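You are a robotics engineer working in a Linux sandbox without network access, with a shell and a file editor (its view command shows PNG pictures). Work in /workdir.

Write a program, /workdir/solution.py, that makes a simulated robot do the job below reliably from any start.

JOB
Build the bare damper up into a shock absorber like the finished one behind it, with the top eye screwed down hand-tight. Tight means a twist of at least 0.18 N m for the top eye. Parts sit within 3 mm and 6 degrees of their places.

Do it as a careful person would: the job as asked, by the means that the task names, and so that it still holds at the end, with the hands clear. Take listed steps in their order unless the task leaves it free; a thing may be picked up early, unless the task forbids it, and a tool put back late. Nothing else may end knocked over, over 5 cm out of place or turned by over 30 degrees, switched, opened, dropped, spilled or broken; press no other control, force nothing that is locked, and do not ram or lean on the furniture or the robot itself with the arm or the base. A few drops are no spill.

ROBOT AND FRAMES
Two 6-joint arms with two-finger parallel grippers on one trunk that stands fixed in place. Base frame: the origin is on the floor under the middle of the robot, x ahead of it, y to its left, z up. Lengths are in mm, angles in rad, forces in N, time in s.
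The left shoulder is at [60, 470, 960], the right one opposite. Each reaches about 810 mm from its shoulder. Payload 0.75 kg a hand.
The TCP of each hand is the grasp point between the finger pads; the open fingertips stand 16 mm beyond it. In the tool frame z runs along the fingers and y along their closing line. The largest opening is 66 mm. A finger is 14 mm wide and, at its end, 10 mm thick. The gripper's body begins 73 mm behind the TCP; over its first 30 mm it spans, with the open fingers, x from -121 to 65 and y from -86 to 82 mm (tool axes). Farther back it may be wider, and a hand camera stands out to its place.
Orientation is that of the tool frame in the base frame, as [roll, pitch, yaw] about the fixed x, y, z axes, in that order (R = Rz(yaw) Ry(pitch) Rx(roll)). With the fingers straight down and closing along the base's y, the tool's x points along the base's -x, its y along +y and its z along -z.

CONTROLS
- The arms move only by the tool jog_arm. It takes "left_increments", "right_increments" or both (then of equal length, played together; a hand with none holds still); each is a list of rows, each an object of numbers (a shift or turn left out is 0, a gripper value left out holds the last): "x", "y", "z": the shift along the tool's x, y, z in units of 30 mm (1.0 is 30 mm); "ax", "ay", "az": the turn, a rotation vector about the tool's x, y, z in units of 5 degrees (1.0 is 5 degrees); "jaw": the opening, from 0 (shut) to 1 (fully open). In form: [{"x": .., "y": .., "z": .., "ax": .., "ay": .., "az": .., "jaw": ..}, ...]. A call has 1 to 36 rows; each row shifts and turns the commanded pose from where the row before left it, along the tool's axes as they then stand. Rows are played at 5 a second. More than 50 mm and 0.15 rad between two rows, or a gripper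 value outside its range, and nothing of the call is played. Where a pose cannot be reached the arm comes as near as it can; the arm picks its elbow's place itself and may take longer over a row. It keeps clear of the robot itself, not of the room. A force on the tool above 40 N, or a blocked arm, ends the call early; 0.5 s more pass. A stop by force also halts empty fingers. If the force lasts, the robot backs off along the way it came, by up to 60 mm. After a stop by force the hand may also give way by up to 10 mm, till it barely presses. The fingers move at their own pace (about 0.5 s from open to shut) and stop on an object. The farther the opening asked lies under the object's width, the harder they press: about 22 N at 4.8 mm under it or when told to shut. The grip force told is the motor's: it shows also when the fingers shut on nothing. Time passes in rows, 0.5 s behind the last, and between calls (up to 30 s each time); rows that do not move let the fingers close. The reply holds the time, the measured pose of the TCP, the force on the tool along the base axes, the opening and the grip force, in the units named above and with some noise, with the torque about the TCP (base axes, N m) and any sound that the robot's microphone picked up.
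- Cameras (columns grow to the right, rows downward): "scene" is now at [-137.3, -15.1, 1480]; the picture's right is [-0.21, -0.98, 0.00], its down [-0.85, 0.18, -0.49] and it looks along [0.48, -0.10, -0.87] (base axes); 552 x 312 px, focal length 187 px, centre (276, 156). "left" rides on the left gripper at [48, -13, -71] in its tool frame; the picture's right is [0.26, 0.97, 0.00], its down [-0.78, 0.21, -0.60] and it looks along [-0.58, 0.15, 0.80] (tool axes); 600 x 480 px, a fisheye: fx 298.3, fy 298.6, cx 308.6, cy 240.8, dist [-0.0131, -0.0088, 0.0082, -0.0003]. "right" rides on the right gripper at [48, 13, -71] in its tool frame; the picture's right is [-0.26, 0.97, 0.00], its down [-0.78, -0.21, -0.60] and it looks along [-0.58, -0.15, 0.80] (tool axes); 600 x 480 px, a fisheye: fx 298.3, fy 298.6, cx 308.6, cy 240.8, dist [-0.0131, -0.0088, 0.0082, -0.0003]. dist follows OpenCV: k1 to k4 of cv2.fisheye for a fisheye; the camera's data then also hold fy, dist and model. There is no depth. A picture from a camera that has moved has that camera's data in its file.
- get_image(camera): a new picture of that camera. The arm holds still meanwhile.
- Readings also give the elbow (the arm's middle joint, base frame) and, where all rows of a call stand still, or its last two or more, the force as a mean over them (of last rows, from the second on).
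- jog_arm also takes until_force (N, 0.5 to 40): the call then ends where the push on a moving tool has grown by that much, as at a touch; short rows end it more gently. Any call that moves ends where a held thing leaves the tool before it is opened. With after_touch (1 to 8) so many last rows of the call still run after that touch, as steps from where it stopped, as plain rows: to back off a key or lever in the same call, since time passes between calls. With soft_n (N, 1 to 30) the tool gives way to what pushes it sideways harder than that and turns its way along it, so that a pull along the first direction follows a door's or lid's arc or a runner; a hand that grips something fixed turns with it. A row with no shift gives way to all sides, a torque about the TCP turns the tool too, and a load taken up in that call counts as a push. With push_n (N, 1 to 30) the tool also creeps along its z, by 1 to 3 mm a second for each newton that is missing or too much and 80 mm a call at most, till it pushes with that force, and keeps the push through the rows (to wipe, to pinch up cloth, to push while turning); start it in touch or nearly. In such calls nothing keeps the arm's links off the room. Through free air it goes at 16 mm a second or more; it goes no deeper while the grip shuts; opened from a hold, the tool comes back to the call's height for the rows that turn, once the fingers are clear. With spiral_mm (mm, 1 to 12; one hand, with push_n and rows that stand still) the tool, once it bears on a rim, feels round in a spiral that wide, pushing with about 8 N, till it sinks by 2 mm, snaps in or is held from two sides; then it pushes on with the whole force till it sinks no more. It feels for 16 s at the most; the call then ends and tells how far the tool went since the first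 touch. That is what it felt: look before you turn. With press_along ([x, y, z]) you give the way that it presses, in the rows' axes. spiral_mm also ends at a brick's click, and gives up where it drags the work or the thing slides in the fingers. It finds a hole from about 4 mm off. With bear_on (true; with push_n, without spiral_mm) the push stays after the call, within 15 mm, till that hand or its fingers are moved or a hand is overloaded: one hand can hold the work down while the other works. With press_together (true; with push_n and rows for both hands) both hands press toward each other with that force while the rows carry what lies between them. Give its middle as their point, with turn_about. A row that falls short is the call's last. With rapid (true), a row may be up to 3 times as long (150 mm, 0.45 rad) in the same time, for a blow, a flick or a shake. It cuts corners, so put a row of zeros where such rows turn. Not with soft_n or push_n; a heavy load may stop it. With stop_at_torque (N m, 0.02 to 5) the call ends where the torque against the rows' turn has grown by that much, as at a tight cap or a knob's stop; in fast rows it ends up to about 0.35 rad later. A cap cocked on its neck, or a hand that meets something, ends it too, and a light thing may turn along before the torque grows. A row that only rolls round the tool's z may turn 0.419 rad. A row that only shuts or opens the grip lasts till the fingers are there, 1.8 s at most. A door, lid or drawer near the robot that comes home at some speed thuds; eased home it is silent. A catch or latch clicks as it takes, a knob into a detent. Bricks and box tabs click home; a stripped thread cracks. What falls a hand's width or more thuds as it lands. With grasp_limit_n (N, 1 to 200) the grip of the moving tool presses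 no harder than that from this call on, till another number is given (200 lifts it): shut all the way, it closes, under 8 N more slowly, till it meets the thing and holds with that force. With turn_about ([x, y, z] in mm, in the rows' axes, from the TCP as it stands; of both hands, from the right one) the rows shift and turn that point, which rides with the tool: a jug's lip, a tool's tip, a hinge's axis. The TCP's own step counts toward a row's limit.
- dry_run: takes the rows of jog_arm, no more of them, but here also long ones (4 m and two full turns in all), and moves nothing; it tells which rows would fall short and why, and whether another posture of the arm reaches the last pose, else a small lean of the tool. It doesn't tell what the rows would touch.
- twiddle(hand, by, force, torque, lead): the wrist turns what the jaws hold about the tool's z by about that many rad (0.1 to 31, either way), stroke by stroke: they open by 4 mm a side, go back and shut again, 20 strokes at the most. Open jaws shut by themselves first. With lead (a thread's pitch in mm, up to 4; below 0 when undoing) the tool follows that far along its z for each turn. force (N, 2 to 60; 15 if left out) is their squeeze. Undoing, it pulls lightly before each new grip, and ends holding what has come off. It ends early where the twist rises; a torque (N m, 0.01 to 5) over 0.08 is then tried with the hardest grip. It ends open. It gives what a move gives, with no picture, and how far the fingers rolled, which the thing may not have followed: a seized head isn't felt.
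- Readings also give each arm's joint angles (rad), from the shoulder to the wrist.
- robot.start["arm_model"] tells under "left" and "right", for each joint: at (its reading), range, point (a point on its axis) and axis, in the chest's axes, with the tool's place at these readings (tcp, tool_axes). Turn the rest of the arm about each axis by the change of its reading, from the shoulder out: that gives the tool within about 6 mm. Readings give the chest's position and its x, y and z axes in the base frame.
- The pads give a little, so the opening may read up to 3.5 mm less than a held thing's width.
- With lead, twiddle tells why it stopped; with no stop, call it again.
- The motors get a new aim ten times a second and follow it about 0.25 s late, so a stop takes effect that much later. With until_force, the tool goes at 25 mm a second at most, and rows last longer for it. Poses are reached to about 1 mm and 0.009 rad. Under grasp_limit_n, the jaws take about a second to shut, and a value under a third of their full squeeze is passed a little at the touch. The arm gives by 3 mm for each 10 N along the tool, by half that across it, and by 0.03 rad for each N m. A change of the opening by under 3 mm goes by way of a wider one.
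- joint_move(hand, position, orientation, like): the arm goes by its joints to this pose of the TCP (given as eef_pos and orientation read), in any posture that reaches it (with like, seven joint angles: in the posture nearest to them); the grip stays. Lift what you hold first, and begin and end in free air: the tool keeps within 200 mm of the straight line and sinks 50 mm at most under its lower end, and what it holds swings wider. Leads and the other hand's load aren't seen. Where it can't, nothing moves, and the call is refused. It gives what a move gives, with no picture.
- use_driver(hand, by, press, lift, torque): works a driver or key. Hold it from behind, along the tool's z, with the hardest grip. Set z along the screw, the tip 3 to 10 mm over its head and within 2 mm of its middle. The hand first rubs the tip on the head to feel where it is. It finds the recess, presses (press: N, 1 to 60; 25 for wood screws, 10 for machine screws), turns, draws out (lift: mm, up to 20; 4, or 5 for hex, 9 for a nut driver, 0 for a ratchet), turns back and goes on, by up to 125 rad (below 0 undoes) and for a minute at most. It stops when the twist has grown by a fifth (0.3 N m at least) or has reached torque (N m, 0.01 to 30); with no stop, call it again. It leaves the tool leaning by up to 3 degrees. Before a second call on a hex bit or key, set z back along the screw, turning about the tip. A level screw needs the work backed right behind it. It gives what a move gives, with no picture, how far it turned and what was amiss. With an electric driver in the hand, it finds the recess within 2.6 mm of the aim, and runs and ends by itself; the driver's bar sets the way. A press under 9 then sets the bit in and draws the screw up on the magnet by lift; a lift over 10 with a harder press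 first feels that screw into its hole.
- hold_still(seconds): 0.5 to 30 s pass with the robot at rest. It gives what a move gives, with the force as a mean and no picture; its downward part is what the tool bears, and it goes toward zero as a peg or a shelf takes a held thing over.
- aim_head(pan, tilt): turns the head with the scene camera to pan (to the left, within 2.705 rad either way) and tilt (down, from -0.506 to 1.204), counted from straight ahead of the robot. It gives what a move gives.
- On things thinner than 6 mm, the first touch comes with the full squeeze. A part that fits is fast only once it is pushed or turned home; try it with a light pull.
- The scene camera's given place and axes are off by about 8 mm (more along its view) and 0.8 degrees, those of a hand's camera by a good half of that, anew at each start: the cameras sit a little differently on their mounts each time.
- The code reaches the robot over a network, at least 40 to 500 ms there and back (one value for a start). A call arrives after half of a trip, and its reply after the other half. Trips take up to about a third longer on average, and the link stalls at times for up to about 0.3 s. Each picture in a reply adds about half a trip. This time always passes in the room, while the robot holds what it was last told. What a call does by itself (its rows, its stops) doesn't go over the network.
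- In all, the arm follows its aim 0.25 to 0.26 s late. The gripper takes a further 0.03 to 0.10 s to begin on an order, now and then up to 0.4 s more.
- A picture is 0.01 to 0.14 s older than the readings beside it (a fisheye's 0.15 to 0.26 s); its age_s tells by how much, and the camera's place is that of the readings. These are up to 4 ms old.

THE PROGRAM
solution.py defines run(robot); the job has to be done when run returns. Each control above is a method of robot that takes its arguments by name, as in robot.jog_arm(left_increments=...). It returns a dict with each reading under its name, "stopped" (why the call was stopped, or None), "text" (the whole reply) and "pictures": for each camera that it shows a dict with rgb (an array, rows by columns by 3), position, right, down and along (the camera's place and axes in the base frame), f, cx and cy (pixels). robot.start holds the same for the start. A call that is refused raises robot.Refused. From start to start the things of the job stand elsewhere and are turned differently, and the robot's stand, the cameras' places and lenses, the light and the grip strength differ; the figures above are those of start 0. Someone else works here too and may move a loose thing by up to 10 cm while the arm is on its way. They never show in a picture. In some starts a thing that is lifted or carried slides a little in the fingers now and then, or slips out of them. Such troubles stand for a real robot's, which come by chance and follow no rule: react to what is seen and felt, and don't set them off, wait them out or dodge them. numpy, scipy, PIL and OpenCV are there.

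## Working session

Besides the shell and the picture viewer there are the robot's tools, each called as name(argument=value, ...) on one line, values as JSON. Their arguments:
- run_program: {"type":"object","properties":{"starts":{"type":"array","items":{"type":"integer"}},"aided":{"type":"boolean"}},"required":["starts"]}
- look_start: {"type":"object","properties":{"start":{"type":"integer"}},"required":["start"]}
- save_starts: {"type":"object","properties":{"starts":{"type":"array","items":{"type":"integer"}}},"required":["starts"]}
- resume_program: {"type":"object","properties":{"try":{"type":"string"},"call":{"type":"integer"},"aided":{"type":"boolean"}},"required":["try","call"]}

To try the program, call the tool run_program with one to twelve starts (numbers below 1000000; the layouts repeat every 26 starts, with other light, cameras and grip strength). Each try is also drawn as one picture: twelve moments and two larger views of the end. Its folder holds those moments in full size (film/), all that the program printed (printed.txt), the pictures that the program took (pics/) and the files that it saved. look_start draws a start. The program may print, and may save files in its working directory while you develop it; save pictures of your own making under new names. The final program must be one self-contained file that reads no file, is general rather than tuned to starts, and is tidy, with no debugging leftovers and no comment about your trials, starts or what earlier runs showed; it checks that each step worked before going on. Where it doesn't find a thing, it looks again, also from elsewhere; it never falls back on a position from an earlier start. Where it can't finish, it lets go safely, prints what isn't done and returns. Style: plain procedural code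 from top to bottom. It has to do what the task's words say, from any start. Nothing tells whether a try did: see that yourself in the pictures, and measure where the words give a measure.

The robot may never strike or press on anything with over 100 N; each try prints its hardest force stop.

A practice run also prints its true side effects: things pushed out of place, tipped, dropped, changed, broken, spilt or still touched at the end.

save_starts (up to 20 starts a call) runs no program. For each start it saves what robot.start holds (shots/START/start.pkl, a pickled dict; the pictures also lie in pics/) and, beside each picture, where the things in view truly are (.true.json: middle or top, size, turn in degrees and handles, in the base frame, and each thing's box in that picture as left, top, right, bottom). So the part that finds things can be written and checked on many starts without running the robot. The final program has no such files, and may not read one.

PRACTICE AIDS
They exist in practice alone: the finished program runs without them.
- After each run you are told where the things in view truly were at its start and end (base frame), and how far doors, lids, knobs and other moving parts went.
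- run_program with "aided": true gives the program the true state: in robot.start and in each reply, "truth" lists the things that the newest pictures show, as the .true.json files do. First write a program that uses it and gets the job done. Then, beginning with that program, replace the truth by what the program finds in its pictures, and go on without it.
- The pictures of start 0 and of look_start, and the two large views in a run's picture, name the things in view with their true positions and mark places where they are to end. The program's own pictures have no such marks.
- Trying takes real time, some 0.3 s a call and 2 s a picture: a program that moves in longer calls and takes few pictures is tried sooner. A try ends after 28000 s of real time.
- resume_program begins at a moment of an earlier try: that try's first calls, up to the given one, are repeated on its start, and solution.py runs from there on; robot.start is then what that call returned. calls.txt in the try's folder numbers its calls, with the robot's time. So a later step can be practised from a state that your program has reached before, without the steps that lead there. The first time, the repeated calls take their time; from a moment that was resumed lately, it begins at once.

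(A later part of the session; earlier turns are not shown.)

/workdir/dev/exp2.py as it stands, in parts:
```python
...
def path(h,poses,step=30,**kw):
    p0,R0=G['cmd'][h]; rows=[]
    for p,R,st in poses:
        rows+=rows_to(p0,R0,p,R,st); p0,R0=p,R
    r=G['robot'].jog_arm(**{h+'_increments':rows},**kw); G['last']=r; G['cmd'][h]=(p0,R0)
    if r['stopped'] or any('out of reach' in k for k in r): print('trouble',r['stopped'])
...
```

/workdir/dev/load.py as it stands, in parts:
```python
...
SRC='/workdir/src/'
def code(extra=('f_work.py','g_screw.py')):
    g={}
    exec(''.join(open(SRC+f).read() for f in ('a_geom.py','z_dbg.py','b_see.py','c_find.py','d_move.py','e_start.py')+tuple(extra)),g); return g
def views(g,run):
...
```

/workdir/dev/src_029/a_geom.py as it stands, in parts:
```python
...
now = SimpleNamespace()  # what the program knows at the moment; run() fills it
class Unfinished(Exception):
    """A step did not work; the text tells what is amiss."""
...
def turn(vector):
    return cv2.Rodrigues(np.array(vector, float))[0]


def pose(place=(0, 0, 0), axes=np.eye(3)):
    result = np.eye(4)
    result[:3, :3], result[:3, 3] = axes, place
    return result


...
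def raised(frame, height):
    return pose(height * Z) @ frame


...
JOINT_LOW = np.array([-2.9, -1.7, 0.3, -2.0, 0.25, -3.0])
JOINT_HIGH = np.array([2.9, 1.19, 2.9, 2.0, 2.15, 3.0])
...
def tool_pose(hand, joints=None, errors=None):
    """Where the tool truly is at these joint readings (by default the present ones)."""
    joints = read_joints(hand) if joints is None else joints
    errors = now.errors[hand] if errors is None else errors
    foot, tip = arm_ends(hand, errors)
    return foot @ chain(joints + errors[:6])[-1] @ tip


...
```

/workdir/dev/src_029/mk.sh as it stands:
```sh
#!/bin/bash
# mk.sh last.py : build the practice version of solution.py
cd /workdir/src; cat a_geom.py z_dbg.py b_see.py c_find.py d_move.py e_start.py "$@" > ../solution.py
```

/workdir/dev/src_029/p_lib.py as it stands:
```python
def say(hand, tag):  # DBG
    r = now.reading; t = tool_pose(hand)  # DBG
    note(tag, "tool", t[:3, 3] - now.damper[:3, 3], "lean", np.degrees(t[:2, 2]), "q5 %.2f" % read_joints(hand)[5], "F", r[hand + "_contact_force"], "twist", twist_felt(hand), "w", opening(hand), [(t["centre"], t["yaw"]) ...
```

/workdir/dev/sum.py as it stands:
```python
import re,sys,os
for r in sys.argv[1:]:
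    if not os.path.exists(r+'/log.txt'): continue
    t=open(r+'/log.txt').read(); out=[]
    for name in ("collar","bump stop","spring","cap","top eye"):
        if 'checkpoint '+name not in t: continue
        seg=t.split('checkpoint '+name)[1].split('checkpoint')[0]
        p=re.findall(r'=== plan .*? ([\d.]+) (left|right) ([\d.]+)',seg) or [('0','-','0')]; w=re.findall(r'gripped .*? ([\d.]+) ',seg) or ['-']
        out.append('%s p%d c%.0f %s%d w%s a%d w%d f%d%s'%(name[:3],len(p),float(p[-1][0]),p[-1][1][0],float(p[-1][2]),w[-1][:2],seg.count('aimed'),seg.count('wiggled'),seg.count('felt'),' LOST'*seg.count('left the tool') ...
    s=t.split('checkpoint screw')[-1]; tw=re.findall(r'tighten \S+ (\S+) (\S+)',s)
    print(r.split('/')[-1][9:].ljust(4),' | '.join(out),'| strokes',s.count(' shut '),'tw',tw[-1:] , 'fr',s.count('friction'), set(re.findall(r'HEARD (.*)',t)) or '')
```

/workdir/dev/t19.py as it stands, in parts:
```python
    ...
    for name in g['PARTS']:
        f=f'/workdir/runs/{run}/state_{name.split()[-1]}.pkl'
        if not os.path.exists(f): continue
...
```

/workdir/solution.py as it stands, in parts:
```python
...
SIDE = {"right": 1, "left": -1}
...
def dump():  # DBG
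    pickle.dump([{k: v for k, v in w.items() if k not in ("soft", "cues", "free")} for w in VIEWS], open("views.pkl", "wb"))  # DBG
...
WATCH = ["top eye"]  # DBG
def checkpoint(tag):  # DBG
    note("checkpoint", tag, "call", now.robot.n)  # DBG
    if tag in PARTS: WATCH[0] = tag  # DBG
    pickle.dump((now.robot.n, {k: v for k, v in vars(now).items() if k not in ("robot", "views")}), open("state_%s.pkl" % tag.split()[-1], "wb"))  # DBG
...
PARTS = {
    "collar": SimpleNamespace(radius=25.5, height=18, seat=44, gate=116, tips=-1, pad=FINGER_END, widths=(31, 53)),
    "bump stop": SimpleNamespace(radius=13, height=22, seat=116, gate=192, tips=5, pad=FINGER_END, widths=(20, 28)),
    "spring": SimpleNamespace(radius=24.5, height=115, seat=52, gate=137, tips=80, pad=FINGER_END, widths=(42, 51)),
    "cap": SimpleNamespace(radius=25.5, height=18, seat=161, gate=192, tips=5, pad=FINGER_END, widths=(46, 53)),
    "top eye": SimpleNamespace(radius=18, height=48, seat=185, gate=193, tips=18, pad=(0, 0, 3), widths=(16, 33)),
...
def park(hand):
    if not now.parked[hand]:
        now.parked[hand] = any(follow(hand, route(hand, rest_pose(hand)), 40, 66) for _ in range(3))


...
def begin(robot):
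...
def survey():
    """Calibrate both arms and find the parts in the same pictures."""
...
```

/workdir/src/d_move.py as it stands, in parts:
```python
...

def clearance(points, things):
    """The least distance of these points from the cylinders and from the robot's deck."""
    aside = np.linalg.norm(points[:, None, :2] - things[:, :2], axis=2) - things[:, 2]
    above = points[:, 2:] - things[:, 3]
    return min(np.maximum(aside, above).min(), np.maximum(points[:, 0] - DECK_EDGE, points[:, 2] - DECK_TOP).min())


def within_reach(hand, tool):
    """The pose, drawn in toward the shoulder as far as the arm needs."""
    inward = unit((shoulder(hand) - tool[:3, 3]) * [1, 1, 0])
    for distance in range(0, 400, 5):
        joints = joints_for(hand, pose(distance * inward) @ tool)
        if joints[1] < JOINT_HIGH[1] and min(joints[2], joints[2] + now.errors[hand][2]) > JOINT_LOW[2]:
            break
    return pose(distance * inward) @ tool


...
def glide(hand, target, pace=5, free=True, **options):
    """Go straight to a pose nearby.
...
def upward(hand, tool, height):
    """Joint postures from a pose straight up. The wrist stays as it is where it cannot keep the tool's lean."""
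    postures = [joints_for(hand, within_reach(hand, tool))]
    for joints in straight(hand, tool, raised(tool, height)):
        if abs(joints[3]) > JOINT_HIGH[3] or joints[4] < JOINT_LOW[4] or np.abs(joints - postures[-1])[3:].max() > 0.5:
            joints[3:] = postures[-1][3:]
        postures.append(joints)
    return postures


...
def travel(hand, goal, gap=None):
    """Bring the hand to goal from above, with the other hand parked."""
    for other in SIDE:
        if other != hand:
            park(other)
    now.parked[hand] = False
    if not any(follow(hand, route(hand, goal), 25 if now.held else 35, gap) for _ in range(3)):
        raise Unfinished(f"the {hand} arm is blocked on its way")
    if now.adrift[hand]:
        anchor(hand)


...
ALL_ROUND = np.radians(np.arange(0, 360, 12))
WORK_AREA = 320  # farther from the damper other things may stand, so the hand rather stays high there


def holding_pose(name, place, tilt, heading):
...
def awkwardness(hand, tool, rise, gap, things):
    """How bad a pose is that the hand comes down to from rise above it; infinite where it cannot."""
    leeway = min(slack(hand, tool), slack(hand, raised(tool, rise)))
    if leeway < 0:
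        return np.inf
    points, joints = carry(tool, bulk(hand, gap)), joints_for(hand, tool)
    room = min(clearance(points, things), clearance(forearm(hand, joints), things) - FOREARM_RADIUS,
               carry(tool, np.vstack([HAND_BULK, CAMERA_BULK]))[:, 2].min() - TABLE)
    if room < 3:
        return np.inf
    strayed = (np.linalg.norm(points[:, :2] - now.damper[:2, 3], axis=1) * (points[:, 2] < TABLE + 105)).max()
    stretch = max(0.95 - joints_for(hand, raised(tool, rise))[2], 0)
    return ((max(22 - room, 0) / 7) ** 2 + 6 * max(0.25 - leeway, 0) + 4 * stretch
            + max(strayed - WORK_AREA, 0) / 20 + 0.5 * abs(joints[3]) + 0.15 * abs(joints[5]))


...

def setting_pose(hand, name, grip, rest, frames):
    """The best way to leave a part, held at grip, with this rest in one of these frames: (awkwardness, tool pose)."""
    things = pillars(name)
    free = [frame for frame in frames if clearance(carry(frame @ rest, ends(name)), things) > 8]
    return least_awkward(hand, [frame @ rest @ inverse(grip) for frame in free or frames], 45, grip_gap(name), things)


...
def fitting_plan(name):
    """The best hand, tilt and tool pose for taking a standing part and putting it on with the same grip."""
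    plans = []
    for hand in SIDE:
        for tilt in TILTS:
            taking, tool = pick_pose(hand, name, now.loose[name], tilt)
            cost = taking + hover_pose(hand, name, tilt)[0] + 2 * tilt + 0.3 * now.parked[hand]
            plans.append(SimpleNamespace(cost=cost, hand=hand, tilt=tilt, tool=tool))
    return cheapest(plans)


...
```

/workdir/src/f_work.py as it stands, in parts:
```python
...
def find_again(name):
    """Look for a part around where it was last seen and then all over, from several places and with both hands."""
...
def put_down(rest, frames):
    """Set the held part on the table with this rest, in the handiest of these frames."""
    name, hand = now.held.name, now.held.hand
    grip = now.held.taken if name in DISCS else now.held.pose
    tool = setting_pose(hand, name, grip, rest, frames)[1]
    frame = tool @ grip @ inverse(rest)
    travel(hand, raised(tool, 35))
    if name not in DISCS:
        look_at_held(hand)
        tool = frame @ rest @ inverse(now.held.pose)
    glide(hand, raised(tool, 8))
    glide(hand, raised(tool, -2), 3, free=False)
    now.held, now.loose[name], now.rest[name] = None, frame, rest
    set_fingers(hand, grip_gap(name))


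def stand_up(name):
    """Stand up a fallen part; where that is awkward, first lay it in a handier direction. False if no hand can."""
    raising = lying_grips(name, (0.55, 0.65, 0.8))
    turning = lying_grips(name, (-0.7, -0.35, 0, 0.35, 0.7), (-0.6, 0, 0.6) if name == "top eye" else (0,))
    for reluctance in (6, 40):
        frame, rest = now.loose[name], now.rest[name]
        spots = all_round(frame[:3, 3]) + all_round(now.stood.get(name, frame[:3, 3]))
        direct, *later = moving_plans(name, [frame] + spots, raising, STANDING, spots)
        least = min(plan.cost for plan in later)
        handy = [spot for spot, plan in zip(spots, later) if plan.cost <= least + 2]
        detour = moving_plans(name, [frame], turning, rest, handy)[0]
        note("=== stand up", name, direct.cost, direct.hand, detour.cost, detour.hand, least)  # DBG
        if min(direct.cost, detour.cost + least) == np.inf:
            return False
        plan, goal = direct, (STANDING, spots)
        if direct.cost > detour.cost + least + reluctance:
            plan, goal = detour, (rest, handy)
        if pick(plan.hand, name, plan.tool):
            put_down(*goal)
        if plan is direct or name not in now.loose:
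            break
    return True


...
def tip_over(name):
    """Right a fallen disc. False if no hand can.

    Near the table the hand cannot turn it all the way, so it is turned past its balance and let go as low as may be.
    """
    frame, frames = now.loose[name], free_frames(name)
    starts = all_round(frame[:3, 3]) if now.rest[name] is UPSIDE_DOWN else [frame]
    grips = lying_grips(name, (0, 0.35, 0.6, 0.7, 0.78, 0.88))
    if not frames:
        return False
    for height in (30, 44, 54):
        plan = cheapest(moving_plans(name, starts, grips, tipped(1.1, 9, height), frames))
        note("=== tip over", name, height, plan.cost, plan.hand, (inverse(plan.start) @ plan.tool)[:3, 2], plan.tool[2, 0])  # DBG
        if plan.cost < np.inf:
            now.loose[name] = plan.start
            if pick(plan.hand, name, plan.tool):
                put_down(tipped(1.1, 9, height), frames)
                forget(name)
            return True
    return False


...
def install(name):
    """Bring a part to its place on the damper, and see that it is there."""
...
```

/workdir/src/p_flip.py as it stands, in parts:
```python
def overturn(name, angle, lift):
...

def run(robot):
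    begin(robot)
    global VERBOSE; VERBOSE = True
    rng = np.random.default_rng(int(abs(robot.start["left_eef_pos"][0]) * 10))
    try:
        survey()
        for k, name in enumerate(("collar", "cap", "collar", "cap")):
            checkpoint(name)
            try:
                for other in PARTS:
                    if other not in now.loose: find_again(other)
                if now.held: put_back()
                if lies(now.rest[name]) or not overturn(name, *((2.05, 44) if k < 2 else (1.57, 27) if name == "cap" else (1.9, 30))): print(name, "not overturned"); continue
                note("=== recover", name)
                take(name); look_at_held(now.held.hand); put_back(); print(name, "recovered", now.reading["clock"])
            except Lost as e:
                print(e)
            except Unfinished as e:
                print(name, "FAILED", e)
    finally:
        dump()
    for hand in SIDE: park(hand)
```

```bash
cd /workdir/src && python3 - <<'E'
def sub(f,a,b,n=1):
    t=open(f).read(); assert t.count(a)==n,(f,a,t.count(a))
    open(f,'w').write(t.replace(a,b))
sub('d_move.py','''        if abs(joints[3]) > JOINT_HIGH[3] or joints[4] < JOINT_LOW[4] or np.abs(joints - postures[-1])[3:].max() > 0.5:
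''','''        if not JOINT_LOW[4] < joints[4] < JOINT_HIGH[4] or np.abs(joints - postures[-1])[3:].max() > 0.5:
''')
sub('d_move.py','''so the hand rather stays high there
''','''so the hand rather stays high there
IMPOSSIBLE = 1000  # the awkwardness of a pose that is out of reach or not clear of the things
''')
sub('d_move.py','''above it; infinite where it cannot."""''','''above it."""''')
sub('d_move.py','''    if leeway < 0:
        return np.inf
''','''    if leeway < -0.05:
        return 2 * IMPOSSIBLE
''')
sub('d_move.py','''    if room < 3:
        return np.inf
''','')
sub('d_move.py','''    return ((max(22 - room, 0) / 7) ** 2 + 6 * max(0.25 - leeway, 0) + 4 * stretch
            + max(strayed - WORK_AREA, 0) / 20 + 0.5 * abs(joints[3]) + 0.15 * abs(joints[5]))
''','''    return (IMPOSSIBLE * (leeway < 0 or room < 3) + (max(22 - room, 0) / 7) ** 2 + 6 * max(0.25 - leeway, 0)
            + 4 * stretch + max(strayed - WORK_AREA, 0) / 20 + 0.5 * abs(joints[3]) + 0.15 * abs(joints[5]))
''')
sub('f_work.py','detour.cost + least) == np.inf:','detour.cost + least) >= IMPOSSIBLE:')
sub('f_work.py','plan.cost < np.inf','plan.cost < IMPOSSIBLE',4)
sub('p_flip.py','plan.cost < np.inf','plan.cost < IMPOSSIBLE')
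sub('f_work.py','''    glide(hand, raised(tool, -2), 3, free=False)
''','''    glide(hand, raised(tool, -2), 3, free=False)
    if np.linalg.norm((tool_pose(hand) - tool)[:3, 3]) > 20:
        raise Unfinished(f"the {name} does not get down to the table")
''')
E
grep -n "np.inf" *.py | grep -v "^p_"; cd ../dev; cat > t23.py <<'E'
# offline: can fallen parts be righted (directly, or after shifting them or a neighbour)?
from load import *
import time
g=code(); now=g['now']; g['note']=lambda *a:None; pose,turn,Z=g['pose'],g['turn'],g['Z']; rng=np.random.default_rng(0); inv=g['inverse']
lim=float(sys.argv[1]); g['JOINT_LOW'][3]=-lim; g['JOINT_HIGH'][3]=lim
acts=[]
def pick(hand,name,tool):
    p=inv(tool)@now.loose.pop(name)@now.rest[name]; now.held=g['SimpleNamespace'](name=name,hand=hand,taken=p,pose=p); return True
def put_down(rest,frames):
    h=now.held; c,tool=g['setting_pose'](h.hand,h.name,h.pose,rest,frames); acts.append(h.name[0]+('U' if rest[2,2]>.3 else 'l'))
    now.loose[h.name]=tool@h.pose@inv(rest); now.rest[h.name]=rest if rest[2,2]<.3 else g['STANDING']; now.held=None
g.update(pick=pick,put_down=put_down,forget=lambda n:None)
tot={}
for run in sys.argv[2:]:
    line=[]
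    for name in g['PARTS']:
        f=f'/workdir/runs/{run}/state_{name.split()[-1]}.pkl'
        if not os.path.exists(f): continue
        st=pickle.load(open(f,'rb'))[1]; n=0
        while n<2:
            vars(now).update(pickle.loads(pickle.dumps(st))); now.rest={k:g['STANDING'] for k in now.loose}
            if len(now.loose)+len(now.fitted)<5: break
            now.stood[name]=now.loose[name][:3,3]
            p=now.loose[name][:3,3]+turn(rng.uniform(0,7)*Z)[:,0]*rng.uniform(10,90); fr=pose(p,turn(rng.uniform(0,7)*Z)); rest=g['FALLEN'][name][0][0]
            if g['clearance'](g['carry'](fr@rest,g['ends'](name)),g['pillars'](name))<2 or g['room_at'](p,name)<20 or p[0]<215: continue
            n+=1; now.loose[name]=fr; now.rest[name]=rest; acts.clear()
            try: g['take'](name); ok=True
            except g['Unfinished'] as e: ok=False
            line.append('%s:%s%s'%(name[:3],'+'.join(acts),'' if ok else ' FAIL')); tot.setdefault(name,[]).append(ok)
    print(run,' '.join(line),flush=True)
print({k:(sum(v),len(v)) for k,v in tot.items()})
E
R=$(cd ../runs; ls -d 028_*); (timeout 560 python3 t23.py 2.0 $R > /tmp/a.txt 2>&1 &); timeout 560 python3 t23.py 2.9 $R > /tmp/b.txt 2>&1; sleep 5; cat /tmp/a.txt /tmp/b.txt
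```

```text
d_move.py:170:    best = (-np.inf, None)
028_start27 col:cU col:cU bum:bl+bU bum:sU+sU+cU+sU+sU+sU+sU+sU FAIL spr:sU spr:sl+sU cap:cU cap:cU top:tl+tU top:tU
028_start30 col:cl+cU col:cU bum:bU bum:bl+bU spr:sU spr:sl+sU cap:cU cap:cU top:tU top:tU
028_start33 col:cU col:cU bum:bU bum:bU spr:sl+sU spr:sl+sU cap:cU cap:cU top:tU top:tU
028_start35 col:cl+cU col:cU bum:bl+bU bum:bl+bU spr:sl+sU spr:sl+sU cap:cU cap:cU top:tU top:tl+tl+tU
028_start36 col:cU col:cU bum:bU bum:bl+bU spr:sU spr:sl+sU cap:cU cap:cU top:tU top: FAIL
028_start42 col:cU col:cU bum:bl+bU bum:bl+bU spr:sU spr:sU cap:cU cap:cU top:tl+tU top:tU
028_start27 col:cU col:cU bum:bl+bU bum:sU+sU+cU+sU+sU+sU+sU+sU FAIL spr:sU spr:sl+sU cap:cU cap:cU top:tl+tU top:tU
028_start30 col:cU col:cU bum:bU bum:bl+bU spr:sU spr:sU cap:cU cap:cU top:tU top:tU
028_start33 col:cU col:cU bum:bU bum:bU spr:sl+sU spr:sl+sU cap:cU cap:cU top:tU top:tU
028_start35 col:cl+cU col:cU bum:bl+bU bum:bl+bU spr:sU spr:sl+sU cap:cU cap:cU top:tU top:tl+tU
028_start36 col:cU col:cU bum:bU bum:bl+bU spr:sU spr:sl+sU cap:cU cap:cU top:tU top: FAIL
028_start42 col:cU col:cU bum:bl+bU bum:bl+bU spr:sU spr:sU cap:cU cap:cU top:tl+tU top:tU
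```

```bash
cd /workdir/src && python3 - <<'E'
t=open('p_flip.py').read()
t=t[:t.index('def run(')]+'''def run(robot):
    begin(robot)
    try:
        survey()
        for name in ("collar", "cap"):
            try:
                for other in PARTS:
                    if other not in now.loose: find_again(other)
                WATCH[0] = name
                print(name, "overturned", overturn(name, 2.05, 44))
            except Lost as e:
                print(e)
        for name in PARTS:
            checkpoint(name); install(name)
        checkpoint("screw")
    except Unfinished as e:
        print("FAILED", e)
    finally:
        dump()
    for hand in SIDE: park(hand)
'''
open('p_flip2.py','w').write(t)
E
./mk.sh f_work.py g_screw.py p_lib.py p_flip2.py; python3 -c "import ast;ast.parse(open('/workdir/solution.py').read())"
```

```text
(no output)
```

run_program(starts=[9,21,0,5,13,14,22,23], aided=true)

```text
start 9: the program ran to its end; ended at 612 s after 193 calls; force stops 0; side effects: none; picture: runs/032_start9/film.png
truly, at the start (base frame, mm): spring collar middle [379.0, -39.0, 739.0], turned 10.0 degrees; yellow bump stop middle [315.0, -272.0, 741.0], turned -69.0 degrees; red shock spring middle [462.0, -178.0, 787.0], turned 8.0 degrees; black spring cap middle [402.0, -275.0, 739.0], turned -138.0 degrees; top eye middle [573.0, -146.0, 754.0], turned -19.0 degrees; silver gear shaft middle [420.0, -515.0, 777.0], turned 90.0 degrees; small red-sealed bearing middle [335.0, -515.0, 742.0], turned 90.0 degrees; brown gear shaft middle [420.0, -579.0, 777.0], turned 90.0 degrees; shaft block middle [375.0, -547.0, 742.0], turned -90.0 degrees; large red-sealed bearing middle [335.0, -579.0, 744.0], turned 90.0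 degrees
truly, at the end (base frame, mm): spring collar middle [380.0, -150.0, 783.0], turned -33.0 degrees; yellow bump stop middle [380.0, -150.0, 856.0], turned -60.0 degrees; red shock spring middle [380.0, -150.0, 839.0], turned 32.0 degrees; black spring cap middle [380.0, -150.0, 900.0], turned 174.0 degrees; top eye middle [380.0, -150.0, 938.0], turned 45.0 degrees; silver gear shaft middle [420.0, -515.0, 777.0], turned 90.0 degrees; small red-sealed bearing middle [335.0, -515.0, 742.0], turned 90.0 degrees; brown gear shaft middle [420.0, -579.0, 777.0], turned 90.0 degrees; large red-sealed bearing middle [335.0, -579.0, 744.0], turned 90.0 degrees; shaft block middle [375.0, -547.0, 742.0], turned -90.0 degrees; medium brown gear middle [545.0, -535.0, 740.0], turned -120.0 degrees
collar overturned True
cap overturned True

start 21: the program ran to its end; ended at 663 s after 193 calls; force stops 0; side effects: none; picture: runs/032_start21/film.png
truly, at the start (base frame, mm): spring collar middle [353.0, 41.0, 739.0], turned 175.0 degrees; yellow bump stop middle [364.0, -184.0, 741.0], turned -158.0 degrees; red shock spring middle [505.0, 23.0, 787.0], turned -150.0 degrees; black spring cap middle [359.0, -253.0, 739.0], turned 38.0 degrees; top eye middle [441.0, 50.0, 754.0], turned -80.0 degrees; silver gear shaft middle [470.0, -465.0, 777.0], turned 90.0 degrees; small red-sealed bearing middle [385.0, -465.0, 742.0], turned 90.0 degrees; shaft block middle [425.0, -497.0, 742.0], turned -90.0 degrees; brown gear shaft middle [470.0, -529.0, 777.0], turned 90.0 degrees; large red-sealed bearing middle [385.0, -529.0, 744.0], turned 90.0 degrees
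truly, at the end (base frame, mm): spring collar middle [431.0, -100.0, 783.0], turned 148.0 degrees; yellow bump stop middle [430.0, -100.0, 856.0], turned -124.0 degrees; red shock spring middle [431.0, -100.0, 839.0], turned -138.0 degrees; black spring cap middle [430.0, -100.0, 900.0], turned 125.0 degrees; top eye middle [430.0, -100.0, 938.0], turned -58.0 degrees; silver gear shaft middle [470.0, -465.0, 777.0], turned 90.0 degrees; small red-sealed bearing middle [385.0, -465.0, 742.0], turned 90.0 degrees; brown gear shaft middle [470.0, -529.0, 777.0], turned 90.0 degrees; large red-sealed bearing middle [385.0, -529.0, 744.0], turned 90.0 degrees; shaft block middle [425.0, -497.0, 742.0], turned -90.0 degrees
collar overturned True
cap overturned True

start 0: the program ran to its end; ended at 656 s after 209 calls; force stops 0; side effects: none; picture: runs/032_start0/film.png
truly, at the start (base frame, mm): spring collar middle [508.0, -10.0, 739.0], turned -177.0 degrees; yellow bump stop middle [397.0, -9.0, 741.0], turned 54.0 degrees; red shock spring middle [327.0, 158.0, 787.0], turned -143.0 degrees; black spring cap middle [264.0, 64.0, 739.0], turned -39.0 degrees; top eye middle [473.0, 217.0, 754.0], turned -169.0 degrees
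truly, at the end (base frame, mm): spring collar middle [374.0, 92.0, 783.0], turned 147.0 degrees; yellow bump stop middle [375.0, 92.0, 856.0], turned -172.0 degrees; red shock spring middle [374.0, 93.0, 839.0], turned -163.0 degrees; black spring cap middle [375.0, 92.0, 900.0], turned -53.0 degrees; top eye middle [375.0, 92.0, 938.0], turned 137.0 degrees
the collar has left the fingers
the cap has left the fingers
Looking again, as the top eye has left the fingers.
Looking again, as the top eye has left the fingers.

start 5: the program ran to its end; ended at 520 s after 177 calls; force stops 0; side effects: none; picture: runs/032_start5/film.png
truly, at the start (base frame, mm): spring collar middle [374.0, 224.0, 739.0], turned 176.0 degrees; yellow bump stop middle [454.0, 75.0, 741.0], turned 125.0 degrees; red shock spring middle [422.0, -107.0, 787.0], turned -147.0 degrees; black spring cap middle [290.0, -42.0, 739.0], turned -32.0 degrees; top eye middle [490.0, 189.0, 754.0], turned -83.0 degrees; silver gear shaft middle [370.0, -315.0, 777.0], turned 90.0 degrees; small red-sealed bearing middle [285.0, -315.0, 742.0], turned 90.0 degrees
truly, at the end (base frame, mm): spring collar middle [330.0, 50.0, 783.0], turned -22.0 degrees; yellow bump stop middle [330.0, 50.0, 856.0], turned 116.0 degrees; red shock spring middle [330.0, 49.0, 839.0], turned -147.0 degrees; black spring cap middle [330.0, 50.0, 900.0], turned 6.0 degrees; top eye middle [330.0, 50.0, 938.0], turned -55.0 degrees; brown gear shaft middle [370.0, -379.0, 777.0], turned 90.0 degrees; silver gear shaft middle [370.0, -315.0, 777.0], turned 90.0 degrees; large red-sealed bearing middle [285.0, -379.0, 744.0], turned 90.0 degrees; shaft block middle [325.0, -347.0,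 742.0], turned -90.0 degrees; small red-sealed bearing middle [285.0, -315.0, 742.0], turned 90.0 degrees; small silver gear middle [495.0, -420.0, 740.0], turned 70.0 degrees; medium brown gear middle [495.0, -335.0, 740.0], turned -120.0 degrees; large brown gear middle [495.0, -510.0, 740.0], turned -52.0 degrees; long gear tray middle [495.0, -555.0, 735.0], turned -90.0 degrees; large silver gear middle [495.0, -595.0, 740.0], turned -137.0 degrees
the collar has left the fingers
the cap has left the fingers

start 13: the program ran to its end; ended at 731 s after 244 calls; force stops 0; side effects: none; picture: runs/032_start13/film.png
truly, at the start (base frame, mm): spring collar middle [303.0, 128.0, 739.0], turned 25.0 degrees; yellow bump stop middle [246.0, 62.0, 741.0], turned -54.0 degrees; red shock spring middle [478.0, 170.0, 787.0], turned 155.0 degrees; black spring cap middle [349.0, 203.0, 739.0], turned -97.0 degrees; top eye middle [455.0, -71.0, 754.0], turned 56.0 degrees
truly, at the end (base frame, mm): spring collar middle [410.0, 57.0, 783.0], turned -113.0 degrees; yellow bump stop middle [410.0, 56.0, 856.0], turned 37.0 degrees; red shock spring middle [409.0, 57.0, 839.0], turned 137.0 degrees; black spring cap middle [410.0, 57.0, 900.0], turned 167.0 degrees; top eye middle [410.0, 57.0, 938.0], turned 55.0 degrees
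collar overturned True
the cap has left the fingers
Looking again, as the cap has left the fingers.

start 14: the program ran to its end; ended at 649 s after 209 calls; force stops 0; side effects: none; picture: runs/032_start14/film.png
truly, at the start (base frame, mm): spring collar middle [493.0, -60.0, 739.0], turned -154.0 degrees; yellow bump stop middle [556.0, 10.0, 741.0], turned 42.0 degrees; red shock spring middle [476.0, 44.0, 787.0], turned -171.0 degrees; black spring cap middle [322.0, 72.0, 739.0], turned -45.0 degrees; top eye middle [283.0, -175.0, 754.0], turned 168.0 degrees; silver gear shaft middle [370.0, -415.0, 777.0], turned 90.0 degrees; small red-sealed bearing middle [285.0, -415.0, 742.0], turned 90.0 degrees
truly, at the end (base frame, mm): spring collar middle [330.0, -51.0, 783.0], turned 56.0 degrees; yellow bump stop middle [330.0, -50.0, 856.0], turned -50.0 degrees; red shock spring middle [330.0, -51.0, 839.0], turned 176.0 degrees; black spring cap middle [330.0, -50.0, 900.0], turned 82.0 degrees; top eye middle [330.0, -50.0, 938.0], turned -131.0 degrees; silver gear shaft middle [370.0, -415.0, 777.0], turned 90.0 degrees; brown gear shaft middle [370.0, -479.0, 777.0], turned 90.0 degrees; small red-sealed bearing middle [285.0, -415.0, 742.0], turned 90.0 degrees; large red-sealed bearing middle [285.0, -479.0, 744.0], turned 90.0 degrees; shaft block middle [325.0, -447.0, 742.0], turned -90.0 degrees; medium brown gear middle [495.0, -435.0, 740.0], turned -120.0 degrees; small silver gear middle [495.0, -520.0, 740.0], turned 70.0 degrees
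collar overturned True
cap overturned True

start 22: the program ran to its end; ended at 609 s after 207 calls; force stops 0; side effects: none; picture: runs/032_start22/film.png
truly, at the start (base frame, mm): spring collar middle [279.0, -17.0, 739.0], turned 75.0 degrees; yellow bump stop middle [469.0, -65.0, 741.0], turned 135.0 degrees; red shock spring middle [402.0, -7.0, 787.0], turned -93.0 degrees; black spring cap middle [316.0, -319.0, 739.0], turned -176.0 degrees; top eye middle [498.0, 34.0, 754.0], turned 100.0 degrees; silver gear shaft middle [370.0, -515.0, 777.0], turned 90.0 degrees; small red-sealed bearing middle [285.0, -515.0, 742.0], turned 90.0 degrees; brown gear shaft middle [370.0, -579.0, 777.0], turned 90.0 degrees
truly, at the end (base frame, mm): spring collar middle [330.0, -150.0, 783.0], turned 44.0 degrees; yellow bump stop middle [330.0, -150.0, 856.0], turned 77.0 degrees; red shock spring middle [331.0, -150.0, 839.0], turned -90.0 degrees; black spring cap middle [330.0, -150.0, 900.0], turned 45.0 degrees; top eye middle [330.0, -150.0, 938.0], turned 25.0 degrees; silver gear shaft middle [370.0, -515.0, 777.0], turned 90.0 degrees; brown gear shaft middle [370.0, -579.0, 777.0], turned 90.0 degrees; small red-sealed bearing middle [285.0, -515.0, 742.0], turned 90.0 degrees; shaft block middle [325.0, -547.0, 742.0], turned -90.0 degrees; large red-sealed bearing middle [285.0, -579.0, 744.0], turned 90.0 degrees; medium brown gear middle [495.0, -535.0, 740.0], turned -120.0 degrees; small silver gear middle [495.0, -620.0, 740.0], turned 70.0 degrees
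collar overturned True
cap overturned True

start 23: the program ran to its end; ended at 635 s after 196 calls; force stops 0; side effects: none; picture: runs/032_start23/film.png
truly, at the start (base frame, mm): spring collar middle [299.0, -243.0, 739.0], turned 16.0 degrees; yellow bump stop middle [371.0, -60.0, 741.0], turned 149.0 degrees; red shock spring middle [316.0, 26.0, 787.0], turned -73.0 degrees; black spring cap middle [395.0, -260.0, 739.0], turned 36.0 degrees; top eye middle [463.0, -230.0, 754.0], turned -125.0 degrees; silver gear shaft middle [370.0, -515.0, 777.0], turned 90.0 degrees; small red-sealed bearing middle [285.0, -515.0, 742.0], turned 90.0 degrees; brown gear shaft middle [370.0, -579.0, 777.0], turned 90.0 degrees; shaft block middle [325.0, -547.0, 742.0], turned -90.0 degrees; medium brown gear middle [495.0, -535.0, 740.0], turned -120.0 degrees; large red-sealed bearing middle [285.0, -579.0, 744.0], turned 90.0 degrees
truly, at the end (base frame, mm): spring collar middle [330.0, -150.0, 783.0], turned 96.0 degrees; yellow bump stop middle [330.0, -150.0, 856.0], turned -86.0 degrees; red shock spring middle [329.0, -150.0, 839.0], turned -79.0 degrees; black spring cap middle [330.0, -150.0, 900.0], turned -24.0 degrees; top eye middle [330.0, -150.0, 938.0], turned -42.0 degrees; silver gear shaft middle [370.0, -515.0, 777.0], turned 90.0 degrees; brown gear shaft middle [370.0, -579.0, 777.0], turned 90.0 degrees; small red-sealed bearing middle [285.0, -515.0, 742.0], turned 90.0 degrees; shaft block middle [325.0, -547.0, 742.0], turned -90.0 degrees; large red-sealed bearing middle [285.0, -579.0, 744.0], turned 90.0 degrees; medium brown gear middle [495.0, -535.0, 740.0], turned -120.0 degrees
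collar overturned True
cap overturned True
```

```bash
cd /workdir; python3 dev/sum.py runs/032_*; for r in runs/032_*; do echo "## $r"; grep "=== tip over.*[0-9] [0-9]\{1,2\}\.[0-9]* \|left the tool\|out of reach\|shift\|stand up" $r/log.txt | cut -c1-170; grep "truth \[('collar" $r/log.txt | tail -1; grep "truth \[('cap" $r/log.txt | tail -1; done
```

```text
0    col p2 c1 l12 w49 a4 w1 f0 | bum p1 c2 r32 w25 a3 w1 f0 | spr p1 c1 l0 w49 a0 w0 f1 | cap p1 c0 l0 w49 a2 w1 f0 | top p2 c0 l0 w21 a1 w1 f0 LOST LOST | strokes 0 tw [] fr 0 {'thud'}
13   col p1 c1 l0 w50 a4 w1 f0 | bum p2 c2 l0 w25 a2 w2 f0 | spr p1 c1 l12 w48 a0 w0 f0 | cap p2 c1 l0 w49 a4 w2 f0 LOST | top p1 c3 r22 w20 a4 w6 f0 | strokes 0 tw [] fr 0 {'thud'}
14   col p1 c0 r0 w50 a1 w1 f0 | bum p1 c6 r40 w24 a2 w1 f0 | spr p2 c1 l32 w48 a0 w0 f0 | cap p1 c1 l22 w50 a2 w3 f0 | top p1 c1 r0 w20 a2 w1 f0 | strokes 0 tw [] fr 0 
21   col p1 c0 r0 w49 a2 w1 f0 | bum p1 c0 r0 w24 a1 w1 f0 | spr p1 c2 r32 w48 a0 w0 f0 | cap p1 c0 r0 w49 a1 w1 f0 | top p1 c3 l40 w20 a1 w2 f0 | strokes 0 tw [] fr 0 
22   col p1 c1 r12 w49 a1 w1 f0 | bum p1 c2 r22 w24 a2 w1 f0 | spr p1 c0 r12 w48 a0 w0 f0 | cap p1 c0 r0 w49 a3 w1 f0 | top p2 c5 l40 w29 a3 w1 f0 | strokes 0 tw [] fr 0 
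23   col p1 c0 r0 w49 a2 w1 f0 | bum p1 c0 r0 w24 a1 w1 f0 | spr p1 c0 r12 w48 a0 w0 f0 | cap p1 c0 r0 w49 a2 w1 f1 | top p1 c2 r22 w29 a1 w1 f0 | strokes 0 tw [] fr 0 
5    col p1 c0 l0 w50 a1 w1 f0 | bum p1 c0 l12 w24 a2 w1 f0 | spr p2 c1 l12 w48 a0 w0 f0 | cap p1 c1 l12 w50 a1 w1 f0 | top p1 c0 l0 w20 a2 w2 f0 | strokes 0 tw [] fr 0 {'thud'}
9    col p1 c0 r0 w49 a1 w1 f0 | bum p1 c0 r0 w24 a1 w1 f0 | spr p1 c0 r0 w48 a0 w0 f0 | cap p1 c0 r0 w49 a1 w1 f0 | top p2 c2 r22 w20 a1 w1 f0 | strokes 0 tw [] fr 0 
## runs/032_start0
132.1   jog left {} stopped in row 22 (left hand): the held thing left the tool; the commanded pose is now the measured one {'heard': 'thud'}
170.1   jog right {} stopped in row 10 (right hand): the held thing left the tool; the commanded pose is now the measured one {}
511.2   jog left {} stopped in row 10 (left hand): the held thing left the tool; the commanded pose is now the measured one {}
516.0 === stand up top eye 1.95 left 0.15 left 1.50
543.3   jog left {} stopped in row 9 (left hand): the held thing left the tool; the commanded pose is now the measured one {}
551.7 === stand up top eye 3.02 left 0.17 left 1.53
286.3   truth [('collar', [375.0, 92.0, 783.0], 146.0, 0)]
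490.1   truth [('cap', [375.0, 92.0, 900.0], -53.0, 0)]
## runs/032_start13
175.4   jog left {} stopped in row 15 (left hand): the held thing left the tool; the commanded pose is now the measured one {'heard': 'thud'}
187.6 === tip over collar 44 14.96 left [ 0.7  -0.   -0.71] 0.70
432.9 === tip over cap 44 12.21 left [ 0.7  -0.   -0.71] 0.70
498.7   jog left {} stopped in row 11 (left hand): the held thing left the tool; the commanded pose is now the measured one {}
296.5   truth [('collar', [410.0, 56.0, 783.0], -112.0, 0)]
569.2   truth [('cap', [410.0, 57.0, 900.0], 167.0, 0)]
## runs/032_start14
194.3 === tip over collar 44 14.06 right [ 0.7  -0.   -0.71] 0.70
448.4 === tip over cap 44 12.93 left [ 0.7  -0.   -0.71] 0.70
295.2   truth [('collar', [330.0, -50.0, 783.0], 56.0, 0)]
572.9   truth [('cap', [330.0, -50.0, 900.0], 82.0, 0)]
## runs/032_start21
217.5 === tip over collar 44 12.96 right [ 0.7  -0.   -0.71] 0.70
456.6 === tip over cap 44 13.14 right [ 0.7  -0.   -0.71] 0.70
339.8   truth [('collar', [430.0, -100.0, 783.0], 148.0, 0)]
576.2   truth [('cap', [430.0, -100.0, 900.0], 125.0, 0)]
## runs/032_start22
194.4 === tip over collar 44 17.80 left [ 0.7  -0.   -0.71] 0.70
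420.9 === tip over cap 44 12.26 right [ 0.7  -0.   -0.71] 0.70
304.7   truth [('collar', [330.0, -150.0, 783.0], 44.0, 0)]
522.0   truth [('cap', [330.0, -150.0, 900.0], 45.0, 0)]
## runs/032_start23
193.7 === tip over collar 44 12.04 right [ 0.7  -0.   -0.71] 0.70
428.6 === tip over cap 44 12.74 right [ 0.7  -0.   -0.71] 0.70
299.9   truth [('collar', [330.0, -150.0, 783.0], 95.0, 0)]
557.9   truth [('cap', [330.0, -150.0, 900.0], -24.0, 0)]
## runs/032_start5
113.4   jog left {} stopped in row 30 (left hand): the held thing left the tool; the commanded pose is now the measured one {'heard': 'thud'}
151.1   jog right {} stopped in row 11 (right hand): the held thing left the tool; the commanded pose is now the measured one {}
158.6 === tip over collar 44 11.90 left [ 0.7  -0.   -0.71] 0.70
258.4   truth [('collar', [330.0, 50.0, 783.0], -22.0, 0)]
447.9   truth [('cap', [330.0, 50.0, 900.0], 6.0, 0)]
## runs/032_start9
207.1 === tip over collar 44 14.20 left [ 0.7  -0.   -0.71] 0.70
431.2 === tip over cap 44 12.01 right [ 0.7  -0.   -0.71] 0.70
322.2   truth [('collar', [380.0, -150.0, 783.0], -33.0, 0)]
538.3   truth [('cap', [380.0, -150.0, 900.0], 174.0, 0)]
```

```bash
cd /workdir/src && python3 fin.py; wc /workdir/solution.py; ls /workdir /workdir/src
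```

```text
unused: []
long: [] lines 1588
 1588  9506 74041 /workdir/solution.py
/workdir:
dev
pics
runs
shots
solution.py
src
start0

/workdir/src:
a_geom.py
b.sh
b_see.py
c_find.py
d_move.py
e_start.py
f_work.py
fin.py
g_screw.py
h_run.py
mk.sh
p_eye.py
p_eye2.py
p_eye3.py
p_flip.py
p_flip2.py
p_grip.py
p_ins.py
p_lib.py
p_mot.py
p_run.py
p_scr.py
p_sh.py
p_top.py
z_dbg.py
```

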